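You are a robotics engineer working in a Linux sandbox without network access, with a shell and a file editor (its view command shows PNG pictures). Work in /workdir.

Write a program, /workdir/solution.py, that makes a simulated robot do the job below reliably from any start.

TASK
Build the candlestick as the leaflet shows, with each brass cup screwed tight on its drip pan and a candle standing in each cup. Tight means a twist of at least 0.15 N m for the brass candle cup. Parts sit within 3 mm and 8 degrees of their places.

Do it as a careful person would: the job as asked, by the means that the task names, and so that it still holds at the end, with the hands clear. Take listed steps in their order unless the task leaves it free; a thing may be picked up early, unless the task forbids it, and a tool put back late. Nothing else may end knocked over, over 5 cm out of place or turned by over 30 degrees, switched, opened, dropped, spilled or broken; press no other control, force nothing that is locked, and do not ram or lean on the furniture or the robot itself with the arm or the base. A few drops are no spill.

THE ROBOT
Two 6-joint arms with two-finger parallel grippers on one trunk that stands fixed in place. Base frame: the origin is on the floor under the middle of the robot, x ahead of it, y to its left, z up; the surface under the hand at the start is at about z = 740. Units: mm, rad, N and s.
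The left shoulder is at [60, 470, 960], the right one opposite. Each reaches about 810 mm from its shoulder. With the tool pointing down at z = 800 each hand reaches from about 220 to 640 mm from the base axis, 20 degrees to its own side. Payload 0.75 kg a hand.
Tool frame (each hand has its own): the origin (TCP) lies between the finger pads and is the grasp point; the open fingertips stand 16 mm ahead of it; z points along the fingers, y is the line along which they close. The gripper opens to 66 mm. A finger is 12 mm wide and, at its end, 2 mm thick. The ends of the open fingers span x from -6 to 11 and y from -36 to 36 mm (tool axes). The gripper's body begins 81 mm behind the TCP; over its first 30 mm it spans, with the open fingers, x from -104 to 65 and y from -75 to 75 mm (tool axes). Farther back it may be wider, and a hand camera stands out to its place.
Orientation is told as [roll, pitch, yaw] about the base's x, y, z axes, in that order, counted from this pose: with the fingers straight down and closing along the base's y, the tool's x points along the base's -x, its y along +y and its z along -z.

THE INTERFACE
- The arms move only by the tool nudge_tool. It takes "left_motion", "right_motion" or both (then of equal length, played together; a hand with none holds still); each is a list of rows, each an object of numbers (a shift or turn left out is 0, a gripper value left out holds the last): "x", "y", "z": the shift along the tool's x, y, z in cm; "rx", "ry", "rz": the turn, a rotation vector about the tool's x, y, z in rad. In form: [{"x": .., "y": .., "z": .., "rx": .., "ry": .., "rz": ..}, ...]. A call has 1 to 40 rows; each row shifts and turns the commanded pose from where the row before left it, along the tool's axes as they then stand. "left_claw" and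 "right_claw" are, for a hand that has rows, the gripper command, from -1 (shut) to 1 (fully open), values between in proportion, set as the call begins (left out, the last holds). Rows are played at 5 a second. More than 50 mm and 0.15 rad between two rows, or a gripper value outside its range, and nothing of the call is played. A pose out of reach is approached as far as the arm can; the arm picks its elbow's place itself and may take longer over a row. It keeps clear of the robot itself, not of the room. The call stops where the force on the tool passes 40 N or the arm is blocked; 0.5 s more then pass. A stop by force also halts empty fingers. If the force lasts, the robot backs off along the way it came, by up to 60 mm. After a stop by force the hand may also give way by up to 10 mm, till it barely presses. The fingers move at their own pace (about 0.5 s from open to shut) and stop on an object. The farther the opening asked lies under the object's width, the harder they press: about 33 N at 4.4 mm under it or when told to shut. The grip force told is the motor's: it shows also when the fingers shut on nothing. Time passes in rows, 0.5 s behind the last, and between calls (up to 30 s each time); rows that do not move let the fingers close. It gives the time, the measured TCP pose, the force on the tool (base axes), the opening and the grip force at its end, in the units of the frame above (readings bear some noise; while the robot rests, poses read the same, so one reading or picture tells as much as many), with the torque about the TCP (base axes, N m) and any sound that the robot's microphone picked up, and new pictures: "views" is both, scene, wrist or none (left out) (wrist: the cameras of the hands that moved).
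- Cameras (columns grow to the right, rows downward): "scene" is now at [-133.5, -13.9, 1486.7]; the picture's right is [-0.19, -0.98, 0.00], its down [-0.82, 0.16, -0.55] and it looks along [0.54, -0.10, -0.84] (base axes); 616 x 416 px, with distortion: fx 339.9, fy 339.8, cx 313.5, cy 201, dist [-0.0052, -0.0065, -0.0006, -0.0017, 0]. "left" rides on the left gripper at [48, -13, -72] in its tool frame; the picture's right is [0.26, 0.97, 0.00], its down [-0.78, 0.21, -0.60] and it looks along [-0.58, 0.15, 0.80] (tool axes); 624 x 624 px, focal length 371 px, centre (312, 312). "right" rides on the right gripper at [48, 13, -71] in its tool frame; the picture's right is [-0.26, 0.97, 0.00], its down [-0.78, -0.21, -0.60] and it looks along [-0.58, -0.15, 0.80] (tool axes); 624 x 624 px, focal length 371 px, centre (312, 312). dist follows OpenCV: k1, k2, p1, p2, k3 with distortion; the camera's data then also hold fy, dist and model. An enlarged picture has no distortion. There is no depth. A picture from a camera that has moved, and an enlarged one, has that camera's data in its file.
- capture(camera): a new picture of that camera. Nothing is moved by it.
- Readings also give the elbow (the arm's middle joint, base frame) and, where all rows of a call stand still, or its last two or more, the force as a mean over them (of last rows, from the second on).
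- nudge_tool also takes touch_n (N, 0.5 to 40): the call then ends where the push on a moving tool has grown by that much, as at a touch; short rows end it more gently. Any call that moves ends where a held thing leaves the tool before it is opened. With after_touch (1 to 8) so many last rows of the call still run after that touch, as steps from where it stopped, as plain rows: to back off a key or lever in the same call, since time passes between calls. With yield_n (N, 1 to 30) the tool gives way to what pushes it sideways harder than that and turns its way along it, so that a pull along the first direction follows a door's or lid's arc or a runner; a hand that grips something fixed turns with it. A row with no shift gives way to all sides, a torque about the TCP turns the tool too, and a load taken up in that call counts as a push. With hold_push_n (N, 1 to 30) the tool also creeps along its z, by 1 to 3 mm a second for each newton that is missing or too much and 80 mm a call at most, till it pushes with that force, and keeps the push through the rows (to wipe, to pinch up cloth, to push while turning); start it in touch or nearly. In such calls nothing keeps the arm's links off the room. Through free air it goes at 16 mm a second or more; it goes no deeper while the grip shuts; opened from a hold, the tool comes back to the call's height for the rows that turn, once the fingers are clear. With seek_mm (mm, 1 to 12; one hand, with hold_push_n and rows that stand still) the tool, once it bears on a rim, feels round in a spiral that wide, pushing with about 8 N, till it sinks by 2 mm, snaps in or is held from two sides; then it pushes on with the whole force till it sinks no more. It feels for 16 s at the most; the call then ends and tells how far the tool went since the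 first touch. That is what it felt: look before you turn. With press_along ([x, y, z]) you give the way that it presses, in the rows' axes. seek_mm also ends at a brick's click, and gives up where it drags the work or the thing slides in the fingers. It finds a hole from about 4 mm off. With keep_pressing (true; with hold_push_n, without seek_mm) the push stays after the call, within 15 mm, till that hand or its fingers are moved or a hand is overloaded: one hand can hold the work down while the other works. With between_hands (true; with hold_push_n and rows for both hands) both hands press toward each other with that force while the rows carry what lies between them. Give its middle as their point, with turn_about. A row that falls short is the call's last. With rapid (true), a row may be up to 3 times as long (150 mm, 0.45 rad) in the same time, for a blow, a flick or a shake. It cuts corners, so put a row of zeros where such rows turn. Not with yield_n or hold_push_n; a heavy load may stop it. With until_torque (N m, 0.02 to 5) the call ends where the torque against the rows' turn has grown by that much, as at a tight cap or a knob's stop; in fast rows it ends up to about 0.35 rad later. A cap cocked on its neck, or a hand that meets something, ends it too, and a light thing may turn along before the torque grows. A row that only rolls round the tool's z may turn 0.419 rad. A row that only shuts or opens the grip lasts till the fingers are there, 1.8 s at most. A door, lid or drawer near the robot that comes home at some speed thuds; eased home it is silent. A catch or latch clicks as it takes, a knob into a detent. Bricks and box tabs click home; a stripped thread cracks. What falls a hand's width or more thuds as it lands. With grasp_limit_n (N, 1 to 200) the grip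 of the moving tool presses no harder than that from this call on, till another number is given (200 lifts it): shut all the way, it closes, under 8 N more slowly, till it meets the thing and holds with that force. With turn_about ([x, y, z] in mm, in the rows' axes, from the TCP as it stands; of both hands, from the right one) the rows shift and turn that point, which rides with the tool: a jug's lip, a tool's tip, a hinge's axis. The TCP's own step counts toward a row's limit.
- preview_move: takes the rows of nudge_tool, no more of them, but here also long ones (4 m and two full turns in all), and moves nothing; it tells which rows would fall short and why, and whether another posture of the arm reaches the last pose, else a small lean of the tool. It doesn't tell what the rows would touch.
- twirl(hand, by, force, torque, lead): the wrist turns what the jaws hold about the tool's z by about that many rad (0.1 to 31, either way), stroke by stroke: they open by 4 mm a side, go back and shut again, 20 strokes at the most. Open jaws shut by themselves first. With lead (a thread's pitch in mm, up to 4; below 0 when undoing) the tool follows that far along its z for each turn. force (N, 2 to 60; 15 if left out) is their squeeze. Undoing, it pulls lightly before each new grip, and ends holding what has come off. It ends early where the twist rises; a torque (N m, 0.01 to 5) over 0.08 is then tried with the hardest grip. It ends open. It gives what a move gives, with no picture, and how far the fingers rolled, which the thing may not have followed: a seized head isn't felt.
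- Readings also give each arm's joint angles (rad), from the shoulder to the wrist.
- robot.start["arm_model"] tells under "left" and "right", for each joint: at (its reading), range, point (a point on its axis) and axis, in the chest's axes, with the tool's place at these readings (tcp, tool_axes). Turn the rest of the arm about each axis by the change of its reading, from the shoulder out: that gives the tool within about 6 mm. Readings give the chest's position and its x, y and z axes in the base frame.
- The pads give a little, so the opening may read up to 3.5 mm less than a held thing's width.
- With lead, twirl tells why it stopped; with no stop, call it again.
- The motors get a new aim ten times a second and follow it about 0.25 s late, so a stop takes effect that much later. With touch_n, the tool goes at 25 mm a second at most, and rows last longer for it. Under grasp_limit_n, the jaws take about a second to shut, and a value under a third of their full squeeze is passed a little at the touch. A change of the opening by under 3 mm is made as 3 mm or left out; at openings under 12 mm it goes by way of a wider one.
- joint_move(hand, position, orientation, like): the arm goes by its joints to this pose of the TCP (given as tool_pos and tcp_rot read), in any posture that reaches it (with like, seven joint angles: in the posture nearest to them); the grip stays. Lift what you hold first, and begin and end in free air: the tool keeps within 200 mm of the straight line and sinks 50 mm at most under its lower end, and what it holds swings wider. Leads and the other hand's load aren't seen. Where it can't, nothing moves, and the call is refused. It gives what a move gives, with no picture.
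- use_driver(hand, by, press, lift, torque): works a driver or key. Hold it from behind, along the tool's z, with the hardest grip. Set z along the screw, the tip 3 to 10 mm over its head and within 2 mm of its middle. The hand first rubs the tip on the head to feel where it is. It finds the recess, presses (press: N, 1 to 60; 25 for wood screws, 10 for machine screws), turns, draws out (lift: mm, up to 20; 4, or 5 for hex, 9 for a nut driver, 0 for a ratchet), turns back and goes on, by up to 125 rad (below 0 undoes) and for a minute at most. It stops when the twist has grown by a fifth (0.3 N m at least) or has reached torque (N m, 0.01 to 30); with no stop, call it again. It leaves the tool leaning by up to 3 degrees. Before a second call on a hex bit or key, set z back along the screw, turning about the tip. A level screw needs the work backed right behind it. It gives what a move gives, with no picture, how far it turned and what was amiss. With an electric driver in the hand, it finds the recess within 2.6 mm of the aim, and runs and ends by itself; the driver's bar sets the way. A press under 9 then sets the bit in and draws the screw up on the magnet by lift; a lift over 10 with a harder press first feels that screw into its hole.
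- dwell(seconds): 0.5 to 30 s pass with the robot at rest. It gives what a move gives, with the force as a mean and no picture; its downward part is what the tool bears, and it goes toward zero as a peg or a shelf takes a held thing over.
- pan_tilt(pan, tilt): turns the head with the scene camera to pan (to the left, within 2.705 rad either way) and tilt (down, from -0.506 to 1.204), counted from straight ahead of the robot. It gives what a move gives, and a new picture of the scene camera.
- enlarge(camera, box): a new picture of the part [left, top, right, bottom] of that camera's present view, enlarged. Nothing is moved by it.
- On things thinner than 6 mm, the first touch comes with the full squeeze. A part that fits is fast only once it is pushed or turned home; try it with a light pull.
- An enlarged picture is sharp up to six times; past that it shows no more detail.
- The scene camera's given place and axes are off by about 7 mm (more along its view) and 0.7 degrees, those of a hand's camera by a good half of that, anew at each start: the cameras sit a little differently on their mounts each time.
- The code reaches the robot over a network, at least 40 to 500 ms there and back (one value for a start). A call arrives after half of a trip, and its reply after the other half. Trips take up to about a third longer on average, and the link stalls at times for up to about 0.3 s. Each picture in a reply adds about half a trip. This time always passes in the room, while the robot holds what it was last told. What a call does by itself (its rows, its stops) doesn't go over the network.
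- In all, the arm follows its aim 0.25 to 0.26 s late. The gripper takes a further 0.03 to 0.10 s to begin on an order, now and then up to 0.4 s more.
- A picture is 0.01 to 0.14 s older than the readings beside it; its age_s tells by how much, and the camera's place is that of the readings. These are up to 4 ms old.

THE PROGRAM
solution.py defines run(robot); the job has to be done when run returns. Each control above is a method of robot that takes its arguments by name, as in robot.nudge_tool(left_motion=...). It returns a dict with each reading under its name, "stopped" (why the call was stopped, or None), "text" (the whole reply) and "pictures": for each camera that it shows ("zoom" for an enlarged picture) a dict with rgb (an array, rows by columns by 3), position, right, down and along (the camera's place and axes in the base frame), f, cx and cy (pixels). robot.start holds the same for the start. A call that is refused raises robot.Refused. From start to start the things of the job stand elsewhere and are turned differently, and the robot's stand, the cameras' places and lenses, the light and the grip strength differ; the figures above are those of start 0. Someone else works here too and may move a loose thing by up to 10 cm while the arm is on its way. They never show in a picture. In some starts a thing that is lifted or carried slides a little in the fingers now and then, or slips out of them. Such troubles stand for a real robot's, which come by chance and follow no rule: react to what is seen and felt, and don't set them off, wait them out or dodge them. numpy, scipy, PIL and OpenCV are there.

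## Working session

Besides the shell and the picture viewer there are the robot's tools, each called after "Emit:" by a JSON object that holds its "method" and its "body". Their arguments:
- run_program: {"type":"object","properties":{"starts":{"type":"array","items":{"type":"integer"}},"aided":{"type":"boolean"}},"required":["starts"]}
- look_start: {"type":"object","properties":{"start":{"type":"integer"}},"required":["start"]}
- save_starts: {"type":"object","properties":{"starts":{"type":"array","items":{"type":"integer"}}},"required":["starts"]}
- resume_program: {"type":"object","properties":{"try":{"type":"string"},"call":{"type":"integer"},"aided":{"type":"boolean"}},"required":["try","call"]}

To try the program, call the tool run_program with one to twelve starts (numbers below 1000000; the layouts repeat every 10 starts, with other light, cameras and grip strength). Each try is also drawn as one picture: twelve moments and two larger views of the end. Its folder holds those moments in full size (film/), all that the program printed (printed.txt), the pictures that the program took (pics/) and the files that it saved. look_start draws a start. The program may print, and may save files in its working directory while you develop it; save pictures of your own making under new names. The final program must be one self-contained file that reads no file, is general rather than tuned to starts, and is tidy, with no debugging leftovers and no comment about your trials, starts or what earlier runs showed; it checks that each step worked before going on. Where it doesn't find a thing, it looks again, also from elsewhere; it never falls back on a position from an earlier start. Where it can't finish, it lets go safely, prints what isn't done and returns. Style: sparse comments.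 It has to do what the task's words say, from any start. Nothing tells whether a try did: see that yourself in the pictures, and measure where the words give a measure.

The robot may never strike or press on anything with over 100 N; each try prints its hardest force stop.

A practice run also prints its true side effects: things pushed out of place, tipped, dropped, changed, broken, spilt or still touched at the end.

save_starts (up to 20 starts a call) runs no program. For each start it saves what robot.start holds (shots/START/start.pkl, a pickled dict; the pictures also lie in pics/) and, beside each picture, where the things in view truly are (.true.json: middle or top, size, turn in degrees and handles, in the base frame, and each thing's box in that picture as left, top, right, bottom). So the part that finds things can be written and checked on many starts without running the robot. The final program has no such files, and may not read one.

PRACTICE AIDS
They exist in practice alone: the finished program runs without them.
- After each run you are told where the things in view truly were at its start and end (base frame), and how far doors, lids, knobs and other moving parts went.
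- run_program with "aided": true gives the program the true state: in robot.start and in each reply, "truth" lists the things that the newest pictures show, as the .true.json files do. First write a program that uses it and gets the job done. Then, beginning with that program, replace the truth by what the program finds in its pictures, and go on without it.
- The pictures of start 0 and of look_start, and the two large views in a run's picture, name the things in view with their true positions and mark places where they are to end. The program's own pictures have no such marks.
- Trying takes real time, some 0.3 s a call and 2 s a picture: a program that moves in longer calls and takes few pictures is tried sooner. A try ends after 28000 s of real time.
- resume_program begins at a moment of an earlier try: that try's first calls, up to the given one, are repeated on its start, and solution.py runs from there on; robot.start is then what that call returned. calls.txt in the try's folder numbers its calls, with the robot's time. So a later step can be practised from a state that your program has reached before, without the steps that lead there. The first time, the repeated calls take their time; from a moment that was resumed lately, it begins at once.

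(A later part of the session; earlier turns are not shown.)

```bash
cd /workdir/dev; cat a_core.py b_arm.py c_shapes.py
```

```text
"""Builds the candlestick: foot, ball, long arm, spacer, short arm, pans, cups, candles."""
from collections import namedtuple
from contextlib import suppress
from functools import lru_cache

import cv2
import numpy as np
from scipy.interpolate import CubicSpline
from scipy.optimize import least_squares
from scipy.spatial import cKDTree
from scipy.spatial.transform import Rotation

TABLE = 740.0
UP = np.array([0.0, 0.0, 1.0])
HANDS = ("left", "right")


# ---------------------------------------------------------------- geometry

def rot_x(a):
    c, s = np.cos(a), np.sin(a)
    return np.array([[1, 0, 0], [0, c, -s], [0, s, c]])


def rot_y(a):
    c, s = np.cos(a), np.sin(a)
    return np.array([[c, 0, s], [0, 1, 0], [-s, 0, c]])


def rot_z(a):
    c, s = np.cos(a), np.sin(a)
    return np.array([[c, -s, 0], [s, c, 0], [0, 0, 1]])


def rot_exp(w):
    return cv2.Rodrigues(np.asarray(w, float))[0]


def rot_log(R):
    return Rotation.from_matrix(R).as_rotvec()


def frame(p=(0, 0, 0), R=None):
    T = np.eye(4)
    T[:3, 3] = p
    if R is not None:
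        T[:3, :3] = R
    return T


def inv(T):
    return frame(-T[:3, :3].T @ T[:3, 3], T[:3, :3].T)


def apply(T, X):
    return np.asarray(X, float) @ T[:3, :3].T + T[:3, 3]


def twist(v):
    return frame(v[:3], rot_exp(v[3:]))


def untwist(T):
    return np.r_[T[:3, 3], rot_log(T[:3, :3])]


def shifted(T, d):
    return frame(T[:3, 3] + d, T[:3, :3])


def blend(A, B, s):
    w = rot_log(A[:3, :3].T @ B[:3, :3])
    return frame(A[:3, 3] + s * (B[:3, 3] - A[:3, 3]), A[:3, :3] @ rot_exp(s * w))


def norm(v):
    return float(np.linalg.norm(v))


def unit(v):
    return np.asarray(v, float) / max(norm(v), 1e-9)


def wrap(a, period=2 * np.pi):
    return (a + period / 2) % period - period / 2


def heading(v):
    return float(np.arctan2(v[1], v[0]))


def flat(az):
    return np.array([np.cos(az), np.sin(az), 0.0])


# ---------------------------------------------------------------- kinematics

SHOULDER = {"left": np.array([60.0, 470.0, 960.0]), "right": np.array([60.0, -470.0, 960.0])}
UPPER, FORE, WRIST = 305.9, 300.0, 200.0
ELBOW_OFFSET = 0.1974
DOWNWARD = np.diag([-1.0, 1.0, -1.0])
FLANGE = rot_y(np.pi / 2)
LOWEST = np.array([-2.6, -2.9, 0.22, -2.5, 0.22, -2.9])
HIGHEST = np.array([2.6, -0.17, 2.75, 2.5, 2.1, 2.9])
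STRENGTH, STRAIN_PER_MM = 1.1, 0.0014


def turns(axis, angles):
    """Rotation matrices about one coordinate axis, for an array of angles."""
    i, j = (axis + 1) % 3, (axis + 2) % 3
    R = np.zeros(np.shape(angles) + (3, 3))
    R[..., axis, axis] = 1
    R[..., i, i] = R[..., j, j] = np.cos(angles)
    R[..., j, i] = np.sin(angles)
    R[..., i, j] = -R[..., j, i]
    return R


def frames(p, R):
    T = np.zeros(np.broadcast_shapes(np.shape(p)[:-1], np.shape(R)[:-2]) + (4, 4))
    T[..., :3, :3], T[..., :3, 3], T[..., 3, 3] = R, p, 1
    return T


def links(hand, q):
    """Elbow, wrist centre and tool frame for joint angles (swing, upper arm, elbow, roll, pitch, roll)."""
    swing = turns(2, q[..., 0])
    elbow = SHOULDER[hand] + UPPER * (swing @ turns(1, q[..., 1]))[..., 0]
    fore = swing @ turns(1, q[..., 1] + q[..., 2])
    wrist = elbow + FORE * fore[..., 0]
    R = fore @ turns(0, q[..., 3]) @ turns(1, q[..., 4]) @ turns(0, q[..., 5]) @ FLANGE
    return elbow, wrist, frames(wrist + WRIST * R[..., 2], R)


def forward(hand, q):
    return links(hand, q)[2]


def backward(hand, T):
    """Joint angles for tool frames; out of reach the elbow comes out straight."""
    w = T[..., :3, 3] - WRIST * T[..., :3, 2] - SHOULDER[hand]
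    far = np.linalg.norm(w, axis=-1)
    d = np.clip(far, 50, UPPER + FORE - 1e-3)
    swing = np.arctan2(w[..., 1], w[..., 0])
    upper = -np.arcsin(w[..., 2] / far) - np.arccos((UPPER ** 2 + d ** 2 - FORE ** 2) / (2 * UPPER * d))
    bend = np.arccos((d ** 2 - UPPER ** 2 - FORE ** 2) / (2 * UPPER * FORE))
    M = turns(1, -upper - bend) @ turns(2, -swing) @ T[..., :3, :3] @ FLANGE.T
    return np.stack([swing, upper, bend, np.arctan2(M[..., 1, 0], -M[..., 2, 0]),
                     np.arccos(np.clip(M[..., 0, 0], -1, 1)), np.arctan2(M[..., 0, 1], M[..., 0, 2])], -1)


def leeway(q):
    """Distance to the nearest joint limit; below zero the posture is not used."""
    return np.minimum(q - LOWEST, HIGHEST - q).min(-1)


def strain(q, mass):
    """The moment of the arm and its load on the shoulder, in kg m."""
    fore = q[..., 1] + q[..., 2]
    outward = np.cos(fore) * np.cos(q[..., 4]) - np.sin(fore) * np.sin(q[..., 4]) * np.cos(q[..., 3])
    return (0.601 + 0.306 * mass) * np.cos(q[..., 1]) + (0.353 + 0.3 * mass) * np.cos(fore) + (0.058 + 0.205 * mass) * outward


def read_pose(reply, hand):
    return frame(reply[hand + "_tool_pos"], Rotation.from_euler("xyz", reply[hand + "_tcp_rot"]).as_matrix() @ DOWNWARD)

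# ---------------------------------------------------------------- shapes of the parts

IRON, BRASS, WAX, STEEL, BLACK, LINE = range(6)


def ring(r, z, n=32, x=0.0, phase=0.0):
    a = phase + np.arange(n) * 2 * np.pi / n
    return np.stack([x + r * np.cos(a), r * np.sin(a), np.full(n, float(z))], 1)


def square(side, z):
    return ring(side / np.sqrt(2), z, 4, phase=np.pi / 4)


def lathe(profile, n=32, x=0.0):
    return np.vstack([ring(r, z, n, x) for r, z in profile])


def grid(xs, ys, zs):
    return np.array([(x, y, z) for x in xs for y in ys for z in zs], float)


def balls(centres, r):
    return np.c_[centres, np.full(len(centres), float(r))]


def column(r, low, high, x=0.0):
    return balls([(x, 0, z) for z in np.linspace(low, high, int((high - low) / r) + 2)], r)


class Shape:
    """Convex pieces (points, stuff) and inner outlines (points, piece, side they show on, near or far half, pixels per mm needed)."""

    def __init__(self, pieces, loops=(), roughness=0.1):
        self.V = np.vstack([p[0] for p in list(pieces) + list(loops)])
        ends = np.cumsum([0] + [len(p[0]) for p in list(pieces) + list(loops)])
        spans = list(zip(ends[:-1], ends[1:]))
        self.pieces = [(a, b, p[1]) for (a, b), p in zip(spans, pieces)]
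        self.loops = [(a, b) + tuple(p[1:]) for (a, b), p in zip(spans[len(pieces):], loops)]
        self.middle = (self.V.min(0) + self.V.max(0)) / 2
        self.radius = float(np.linalg.norm(self.V - self.middle, axis=1).max())
        self.stuff, self.roughness = pieces[0][1], roughness


class Kind:
    """A kind of part: its shape, spheres that cover it, its turn symmetry (0: round) and where the fingers take it.

    grip is (height on the axis, how far ahead of the TCP that point lies, width, turns of the closing line in degrees).
    """

    def __init__(self, name, shape, spheres, symmetry, grip, count=1, side=None, mass=0.03):
        self.name, self.shape, self.spheres, self.symmetry = name, shape, np.vstack(spheres), symmetry
        self.grip, self.count, self.side, self.mass = grip, count, side, mass
        self.height = float(shape.V[:, 2].max())


def stud(top, length, x=0.0):
    return lathe([(2.89, top - length), (2.89, top - 1.0), (2.09, top)], 12, x), STEEL


def arm_kind(name, low, high, reach, seat, top, path, grip):
    """The origin is under the hub; the path is the middle line of one strap."""
    pieces = [(lathe([(10.5, 0), (12.9, 2.36), (12.9, high - low - 1.6), (11.3, high - low)], 24), IRON)]
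    path = np.array(path) - [0, low]
    k = np.r_[0, np.cumsum(np.linalg.norm(np.diff(path, axis=0), axis=1) ** 0.5)]
    line = CubicSpline(k, path, bc_type="natural")(np.linspace(0, k[-1], 13))
    along = np.gradient(line, axis=0, edge_order=2)
    across = along[:, ::-1] * [-1, 1] / np.linalg.norm(along, axis=1)[:, None]
    seat, top = seat - low, top - low
    spheres = [column(13.5, 7, high - low - 7)]
    for s in (1, -1):
        cuts = [[[s * q[0], y, q[1]] for q in (p + 2.24 * n, p - 2.24 * n) for y in (-7.8, 7.8)] for p, n in zip(line, across)]
        pieces += [(np.array(a + b), IRON) for a, b in zip(cuts, cuts[1:])]
        pieces += [(lathe([(7.8, seat - 7.1), (11.9, seat - 3.1), (11.9, seat)], 24, s * reach), IRON), stud(top, top - seat, s * reach)]
        spheres += [balls(np.c_[s * line[1:, 0], np.zeros(12), line[1:, 1]], 8.5),
                    [(s * reach, 0, seat - 5, 12), (s * reach, 0, top - 5, 5)]]
    kind = Kind(name, Shape(pieces, [(square(10.84, high - low), 0, 1, 0, 0)]), spheres, 2, grip, side=8.0, mass=0.29)
    kind.reach, kind.seat, kind.hub, kind.stud = reach, seat, high - low, top - seat
    return kind


ROUND = range(0, 360, 15)
POST_TOP, POST_SQUARE, POST_BASE, POST_SIDE = 157.4, 138.0, 22.0, 9.63
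FOOT = Kind("foot", Shape([(lathe([(63.2, 0), (62.7, 6.9), (45, 14.0), (25, 19.9), (12, POST_BASE)], 48), IRON),
                           (np.vstack([square(POST_SIDE, POST_BASE), square(POST_SIDE, POST_SQUARE), square(5.62, 143.1)]), IRON),
                           stud(POST_TOP, 14.3)]),
            [balls(ring(50, -2, 20), 14.5), balls(ring(28, -2, 8), 22), [(0, 0, 0, 24)], column(7, 26, 151)],
            4, (70, 0, 9.6, range(0, 360, 90)))
BALL = Kind("ball", Shape([(lathe([(14.3, 0), (17.1, 5), (19.3, 10), (20.2, 15), (20.8, 20), (20.2, 25), (19.6, 30),
                                   (16.3, 37.4), (7.7, 40)]), IRON)], [(square(10.8, 40), 0, 1, 0, 0)]),
            [[(0, 0, 20, 22)]], 4, (20, 10, 41, ROUND), side=20.6, mass=0.29)
SPACER = Kind("spacer", Shape([(lathe(zip((11, 12.5, 13.1, 13.3, 13.5, 13.3, 13.1, 12.5, 11), np.linspace(0, 34, 9)), 8), BRASS)],
                              [(square(10.85, 34), 0, 1, 0, 0)]),
              [column(14, 8, 26)], 4, (18, 6, 25, np.arange(22.5, 360, 45)), side=12.4, mass=0.11)
LONG = arm_kind("long arm", 30.04, 46.6, 117.9, 44.55, 57.4, [(10, 38.6), (25, 36), (45, 21.6), (65, 7.5), (85, 2.7), (105.3, 9),
                                                              (114.7, 22), (118, 39)], (8.5, 9, 25.8, (0, 180)))
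SHORT = arm_kind("short arm", 22.04, 54.6, 81.9, 34.7, 47.2, [(10, 30.9), (20, 28.2), (34, 15), (47, 5.1), (60, 1.9), (75.7, 9),
                                                              (80.4, 19), (82.2, 30)], (24, 8, 25.8, ROUND))
PAN = Kind("pan", Shape([(lathe([(14, 0), (25.05, 2.8), (26.1, 10.8)]), IRON)],
                        [(ring(24.5, 10.8), 0, 1, 0, 2), (ring(26.1, 10.8), 0, 1, 1, 2), (ring(23.6, 4.55), 0, 1, -1, 0),
                         (ring(3.63, 2.9, 12), 0, 1, 0, 0), (ring(3.63, 0, 12), 0, -1, 0, 0)]),
           [balls(ring(18, 5, 10), 9), [(0, 0, 2, 9)]], 0, (8, 11.5, 52, ROUND), 5)
CUP = Kind("cup", Shape([(lathe([(10.3, 0), (10.3, 6.9)], 24), BRASS), (lathe([(10.3, 6.9), (13.1, 11.9), (13.3, 34.4)], 24), BRASS)],
                        [(ring(12, 34.4, 24), 1, 1, 0, 0), (ring(13.3, 34.4, 24), 1, 1, 1, 2)]),
           [column(14, 9, 26)], 0, (24, 6.5, 26.5, ROUND), 5, side=13.3)
CANDLE = Kind("candle", Shape([(lathe([(9, 0), (10.4, 4), (10.4, 71.9), (4.1, 78.9)], 24), WAX)], [(ring(10.4, 71.9, 24), 0, 1, 1, 0)]),
              [column(11, 8, 72), [(0, 0, 82, 4)]], 0, (58, 2, 20.8, ROUND), 5, side=10.4)
RACK = Kind("rack", Shape([(grid(np.clip((x - 24, x + 24), -114.5, 114.5), (-17.8, 17.8), (0, 20)), WAX) for x in range(-96, 97, 48)]
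                          + [(grid((s * 114.5, s * 136.5), (-12, 12), (0, 3)), IRON) for s in (1, -1)],
                          [(ring(11.2, 20, 16, 48 * (k - 2)), k, 1, 0, 0) for k in range(5)], roughness=1.2),
            [balls(grid(np.linspace(-108.5, 108.5, 21), (-11.8, 11.8), (5, 14)), 6), balls(grid(np.linspace(-108.5, 108.5, 15), [0], [14]), 6),
             balls(grid((-131, -120, 120, 131), (-6, 6), [-1]), 7)], 2, None)
LEAFLET = Kind("leaflet", Shape([(grid((0, 2), (-210, 210), (1, 297)) @ rot_y(np.pi / 6).T, STEEL)], roughness=2.0),
               [balls(grid([27], range(-200, 201, 25), range(10, 290, 25)) @ rot_y(np.pi / 6).T, 30)], 1, None)
KINDS = (FOOT, BALL, LONG, SPACER, SHORT, PAN, CUP, CANDLE, RACK, LEAFLET)


def section(z, back, front, inner, outer):
    return [[x, y, z] for x in (back, front) for y in (inner, outer)]


def jaws(width, *sections):
    return Shape([(np.array(sum(piece, [])) * [1, s, 1] + [0, s * width / 2, 0], BLACK) for s in (1, -1) for piece in sections])


def blades(width):
    return jaws(width, (section(16, -5, 5, -0.05, 1.5), [[-23.7, 4.9, -38], [14.8, 4.9, -38], [16.3, 23.5, -38], [-23.7, 23.5, -38]]))


def roots(width):
    return jaws(width, (section(-36, -23, 15, 4.5, 24), section(-40, -24.5, 18, 4.5, 27), section(-47, -26.5, 21, 4.5, 30),
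                        section(-54, -29, 21, 5, 31), section(-60, -31, 17, 5, 32)),
                (section(-60, -31, 17, 5, 32), section(-78, -31, 15, 5, 32)))
```

```bash
cd /workdir/dev; cat f_belief.py g_hand.py
```

```text
# ---------------------------------------------------------------- one Kalman filter over hands, cameras and parts

def adjoint(T):
    A = np.kron(np.eye(2), T[:3, :3])
    A[:3, 3:] = np.cross(T[:3, 3], T[:3, :3].T).T
    return A


def variances(*sigmas):
    return np.diag(np.square(sigmas))


class Belief:
    def __init__(self):
        self.P, self.nodes = np.zeros((0, 0)), []

    def add(self, node, size):
        self.nodes.append(node)
        self.P = np.pad(self.P, (0, size))
        return slice(len(self.P) - size, len(self.P))

    def between(self, viewer, node):
        """Frame of the node in the viewer's, its Jacobian and its covariance."""
        T = inv(viewer.T) @ node.T
        A = node.jacobian() - adjoint(inv(T)) @ viewer.jacobian()
        return T, A, A @ self.P @ A.T

    def fuse(self, viewer, node, fit, noise, gate=np.inf):
        T, A, S = self.between(viewer, node)
        gain = np.linalg.inv(np.eye(6) + fit.H @ (S + noise))
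        pull = gain @ (fit.H @ untwist(inv(T) @ fit.T) + fit.v)
        if pull @ (S + noise) @ pull > gate:
            return False
        PA = self.P @ A.T
        for n in self.nodes:
            n.correct(PA[n.at] @ pull)
        self.P -= PA @ gain @ fit.H @ PA.T
        self.P = (self.P + self.P.T) / 2
        return True


class Node:
    """A frame told in its parent's, or in the base frame."""

    def __init__(self, belief, parent, local, cov):
        self.belief, self.at = belief, belief.add(self, 6)
        self.put(parent, local, cov)

    def put(self, parent, local, cov):
        self.parent, self.local = parent, local
        self.belief.P[self.at] = self.belief.P[:, self.at] = 0
        self.loosen(cov)

    def loosen(self, cov):
        self.belief.P[self.at, self.at] += cov

    def forget(self, keep, cov):
        """Lets an error that wanders with the posture decay towards zero."""
        self.local = twist(keep * untwist(self.local))
        self.belief.P[self.at] *= keep
        self.belief.P[:, self.at] *= keep
        self.loosen((1 - keep ** 2) * cov)

    def correct(self, d):
        self.local = self.local @ twist(d)

    @property
    def T(self):
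        return self.local if self.parent is None else self.parent.T @ self.local

    def jacobian(self):
        J = np.zeros((6, len(self.belief.P))) if self.parent is None else adjoint(inv(self.local)) @ self.parent.jacobian()
        J[:, self.at] += np.eye(6)
        return J


class Linkage:
    """An arm whose joints' zeros and whose shoulder lie a little off."""

    def __init__(self, belief, hand):
        self.belief, self.hand, self.at = belief, hand, belief.add(self, 9)
        self.q, self.bias = np.zeros(6), np.zeros(9)
        belief.P[self.at, self.at] = variances(0.02, 0.006, 0.008, 0.05, 0.03, 0.05, 4, 4, 3)

    def correct(self, d):
        self.bias = self.bias + d

    def pose(self, q):
        T = forward(self.hand, q + self.bias[:6])
        T[..., :3, 3] += self.bias[6:]
        return T

    def solve(self, T):
        return backward(self.hand, frames(T[..., :3, 3] - self.bias[6:], T[..., :3, :3])) - self.bias[:6]

    @property
    def T(self):
        return self.pose(self.q)

    def jacobian(self):
        J, T = np.zeros((6, len(self.belief.P))), self.T
        D = inv(T) @ self.pose(self.q + 1e-6 * np.eye(6))
        J[:, self.at] = np.c_[np.c_[D[:, :3, 3], D[:, 2, 1], D[:, 0, 2], D[:, 1, 0]].T / 1e-6, np.r_[T[:3, :3].T, np.zeros((3, 3))]]
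        return J


class Part(Node):
    """A part: on the table (no parent), in a hand, or on the candlestick."""

    def __init__(self, belief, kind):
        super().__init__(belief, None, np.eye(4), np.zeros((6, 6)))
        self.kind, self.known, self.mounted = kind, False, False
        self.turn_known = self.vague = False

    def lay(self, T, shift, turn):
        self.put(None, T, in_own_axes(T, (shift, shift, 0.15, 0.003, 0.003, turn if self.kind.symmetry or rest_of(T) == LYING else 0.003)))
        self.known, self.mounted = True, False

    def turn(self, angle):
        A, P = np.kron(np.eye(2), rot_z(angle)), self.belief.P
        self.local = self.local @ frame(R=rot_z(angle))
        P[self.at] = A.T @ P[self.at]
        P[:, self.at] = P[:, self.at] @ A

    @property
    def spheres(self):
        return spheres_at(self.kind, self.T)

    @property
    def middle(self):
        return apply(self.T, self.kind.shape.middle)


def model_noise(view, shape, T):
    """What a fit may be off by, because the shape is known only so well."""
    sight = T[:3, :3].T @ apply(T, shape.middle)
    error = shape.roughness + 0.3 * norm(sight) / view.f
    depth = np.r_[sight * error / shape.radius, 0, 0, 0]
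    return variances(*[error] * 3, *[1.5 * error / shape.radius] * 3) + np.outer(depth, depth)

# ---------------------------------------------------------------- moving a hand

class Trouble(Exception):
    """A step did not go as planned."""


SLACK = variances(0.3, 0.3, 0.3, 0.0012, 0.0012, 0.0012)


class Hand:
    """Plays joint paths as rows, with the joints' friction fed forward."""

    def __init__(self, robot, belief, name):
        self.robot, self.name, self.held, self.strength = robot, name, None, STRENGTH
        self.linkage = Linkage(belief, name)
        self.flange = Node(belief, self.linkage, frame((2.7, 0, 0)), variances(1.5, 1.5, 1.5, 0.005, 0.005, 0.005))
        self.tool = Node(belief, self.flange, np.eye(4), SLACK)
        self.command = read_pose(robot.start, name)
        mount = inv(self.command @ self.flange.local) @ View.of(robot.start["pictures"][name]).T
        self.camera = Node(belief, self.tool, mount, variances(5, 5, 7, 0.006, 0.006, 0.006))
        self.side, self.trim, self.opening, self.short = np.zeros(6), np.zeros(6), 66.0, False
        self.read(robot.start)

    def read(self, reply):
        self.reply, self.width = reply, reply[self.name + "_gripper_width"]
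        q = backward(self.name, read_pose(reply, self.name))
        self.tool.forget(np.exp(-norm(q - self.q) / 0.6), SLACK)
        self.linkage.q = q

    @property
    def q(self):
        return self.linkage.q

    @property
    def T(self):
        return self.tool.T

    def pose(self, q):
        return self.linkage.pose(q) @ self.flange.local @ self.tool.local

    def solve(self, T):
        return self.linkage.solve(T @ inv(self.flange.local @ self.tool.local))

    def posture(self, T, near=None):
        """Joint angles for the tool frame; at the joints' limits the tool leans rather than miss its place."""
        q = self.solve(T)
        if leeway(q) > -0.09 and (near is None or np.abs(q - near).max() < 0.5):
            return q
        near = np.clip(q, LOWEST, HIGHEST) if near is None else near
        miss = lambda u: np.r_[untwist(inv(T) @ self.pose(u)) * (1, 1, 1, 60, 60, 60), 6 * (u - near)]
        return least_squares(miss, near, bounds=(np.minimum(LOWEST - 0.09, near - 1e-6), np.maximum(HIGHEST + 0.09, near + 1e-6))).x

    def lead(self, q, side):
        """How far the command has to lead each joint while it goes up (side 1) or down (side 0)."""
        reach = UPPER * np.cos(q[1]) + FORE * np.cos(q[1] + q[2])
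        leads = np.array([[-2.3, -3 - 0.085 * reach, -13.5, -2.5, -4, -3], [2.3, 1.5, 1.5, 2.5, 1, 3]]) / 1000
        return leads[0] + side * (leads[1] - leads[0]) + self.trim

    def timed(self, path, pace):
        """The joint path cut into rows, eased at both ends."""
        path = np.vstack([self.q] + list(path))
        dense = np.vstack([np.linspace(a, b, int(np.abs(b - a).max() / 0.05) + 2) for a, b in zip(path, path[1:])])
        T = forward(self.name, dense)
        turn = np.linalg.norm(np.diff(T[:, :3, :3], axis=0), axis=(1, 2)) / np.sqrt(2)
        effort = np.maximum(np.linalg.norm(np.diff(T[:, :3, 3], axis=0), axis=1) / 42, turn / 0.135)
        effort = np.maximum(effort, np.abs(np.diff(dense, axis=0)).max(1) / 0.17) / pace
        if self.held:
            reserve = np.maximum(self.strength + 0.04 - strain(dense[1:], self.held.kind.mass), 0.03)
            effort = np.maximum(effort, -2 * np.diff(dense[:, 1]) / reserve)
        total = np.r_[0, np.cumsum(effort + 1e-9)]
        steps = np.ones(int(total[-1] + 0.8) + 1)
        steps[0] *= 0.6
        steps[-1] *= 0.3
        at = np.cumsum(steps) * total[-1] / steps.sum()
        return np.stack([np.interp(at, total, dense[:, j]) for j in range(6)], 1)

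    def rows_to(self, T):
        move = untwist(inv(self.command) @ T)
        count, rows, start = int(max(norm(move[:3]) / 49, norm(move[3:]) / 0.148)) + 1, [], self.command
        for k in range(1, count + 1):
            following = blend(start, T, k / count)
            d = untwist(inv(self.command) @ following) * [0.1, 0.1, 0.1, 1, 1, 1]
            rows.append(dict(zip(("x", "y", "z", "rx", "ry", "rz"), map(float, d))))
            self.command = following
        return rows

    def play(self, rows, opening=None, look=False, **options):
        self.opening = self.opening if opening is None else float(np.clip(opening, 0, 66))
        for first in range(0, len(rows), 40):
            views = {"views": "wrist"} if look and first + 40 >= len(rows) else {}
            self.read(self.robot.nudge_tool(**{self.name + "_motion": rows[first:first + 40],
                                               self.name + "_claw": self.opening / 33 - 1}, **views, **options))
            stopped, self.short = self.reply["stopped"], "out of reach" in self.reply["text"]
            if stopped:
                self.command = read_pose(self.reply, self.name)
                return stopped
            if self.short:
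                return self.anchor()

    def anchor(self):
        """After rows that fell short the commanded pose is not known; a move by the joints sets it anew."""
        for q in (self.q + self.lead(self.q, self.side), self.q):
            self.command = forward(self.name, q)
            angles = Rotation.from_matrix(self.command[:3, :3] @ DOWNWARD).as_euler("xyz")
            with suppress(self.robot.Refused):
                self.read(self.robot.joint_move(hand=self.name, position=self.command[:3, 3].tolist(), orientation=angles.tolist(),
                                                like=self.reply[self.name + "_joint angles"]))
                return self.reply["stopped"]

    def follow(self, path, pace=1.0, opening=None, look=False, free=True):
        """Goes through the joint path; in free air, what is missed at its end trims the leads."""
        u, last, moved, rows = backward(self.name, self.command), self.q, np.zeros(6, bool), []
        for q in self.timed(path, pace):
            going = np.abs(q - last) > 4e-4
            self.side, last = np.where(going, q > last, self.side), np.where(going, q, last)
            moved |= going
            rows += self.rows_to(forward(self.name, np.where(moved, q + self.lead(q, self.side), u)))
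        stopped = self.play(rows + [{"z": 0.0}] * (2 if look else 1), opening, look)
        if stopped:
            raise Trouble("the %s hand was stopped: %s" % (self.name, stopped))
        if self.short:
            if norm((self.pose(q) - self.T)[:3, 3]) > 12:
                raise Trouble("the %s hand fell short of its goal" % self.name)
            return
        if look and np.abs(q - self.q).max() > 0.04:
            self.play([{"z": 0.0}] * 2, look=True)
        if free:
            self.trim = np.clip(self.trim + moved * np.clip(q - self.q, -0.03, 0.03), -0.06, 0.06)

    def line(self, q, B):
        """Joint path of a straight move of the tool, from the posture q."""
        A, path = self.pose(q), [q]
        count = int(max(norm(B[:3, 3] - A[:3, 3]) / 12, norm(rot_log(A[:3, :3].T @ B[:3, :3])) / 0.08)) + 1
        for k in range(1, count + 1):
            path.append(self.posture(blend(A, B, k / count), path[-1]))
        return np.array(path[1:])

    def go(self, T, pace=0.5, **options):
        path = self.line(self.q, T)
        if norm((self.pose(path[-1]) - T)[:3, 3]) > 15:
            raise Trouble("a move is beyond the %s hand's reach" % self.name)
        self.follow(path, pace, **options)

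    def grip(self, opening, look=False):
        self.play([{"z": 0.0}] * 3, opening, look)
        return self.width

    def ease(self):
        """Takes back the part of the command that presses on something."""
        self.play(self.rows_to(forward(self.name, self.q + self.lead(self.q, self.side))) + [{"z": 0.0}])

    def step(self, dq, look=False):
        """A short move of the joints, on top of the present command; a shoulder that is to rest is held amid its friction."""
        side = np.where(np.abs(dq) > 3e-4, dq > 0, np.r_[self.side[0], 0.5, self.side[2:]])
        u = backward(self.name, self.command) + dq + self.lead(self.q, side) - self.lead(self.q, self.side)
        if side[1] > self.side[1]:
            u[1] = min(u[1], self.q[1] + dq[1] + 0.008)
        self.side = side
        start, end = self.command, forward(self.name, u)
        rows = self.rows_to(blend(start, end, 0.6)) + self.rows_to(end)
        if self.play(rows + [{"z": 0.0}], look=look):
            raise Trouble("the %s hand was stopped: %s" % (self.name, self.reply["stopped"]))

    def descent(self, point, down, sideways):
        """The joint step that lowers a point of the tool and shifts it; the big joints are not reversed for a little."""
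        dq = self.posture(shifted(self.T, -down * UP), self.q) - self.q
        J = ((self.pose(self.q + 1e-5 * np.eye(6)) - self.T) @ np.r_[point, 1])[:, :3].T / 1e-5
        weights = np.array([0.2, 0, 0, 1, 1, 0])
        for j in (1, 2):
            if (dq[j] > 0) != self.side[j] and abs(J[2, j] * dq[j]) < 0.45 * down:
                dq[3 - j] += np.clip(dq[j] * J[2, j] / J[2, 3 - j], -0.005, 0.005)
                dq[j] = 0
                break
        miss, J = sideways[:2] - J[:2] @ dq, J[:2] * weights
        return dq + np.clip(J.T @ np.linalg.solve(J @ J.T + 100 * np.eye(2), miss) * weights, -0.02, 0.02)

    def sink(self, point, target, stride=3.5, within=None, give=8.0):
        """Lowers a point of the tool to the target in short steps, steering if `within` is given; false if it is held up."""
        lag = 0.0
        for _ in range(int(1.3 * (apply(self.T, point) - target)[2] / stride) + 5):
            miss = target - apply(self.T, point)
            if miss[2] > -0.8 and (within is None or norm(miss[:2]) < within):
                break
            down = -miss[2] / np.ceil((-miss[2] - 0.79) / stride) if miss[2] <= -0.8 else 0.0
            self.step(self.descent(point, down, miss * (0.8 if within else 0)))
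            lag = max(0.0, 0.85 * lag + down + (apply(self.T, point) - target)[2] + miss[2])
            if lag > give:
                return False
        return True

    def roll(self, angle, pace=1.0, rest=0, **options):
        """Turns the last joint alone."""
        count = int(abs(angle) / (0.41 * pace)) + 1
        self.command = self.command @ frame(R=rot_z(angle))
        self.side[5] = angle > 0
        self.play([{"rz": float(angle / count)}] * count + [{"z": 0.0}] * rest, **options)

    def felt_twist(self):
        return -float(np.dot(self.reply[self.name + "_wrist_torque"], read_pose(self.reply, self.name)[:3, 2]))
```

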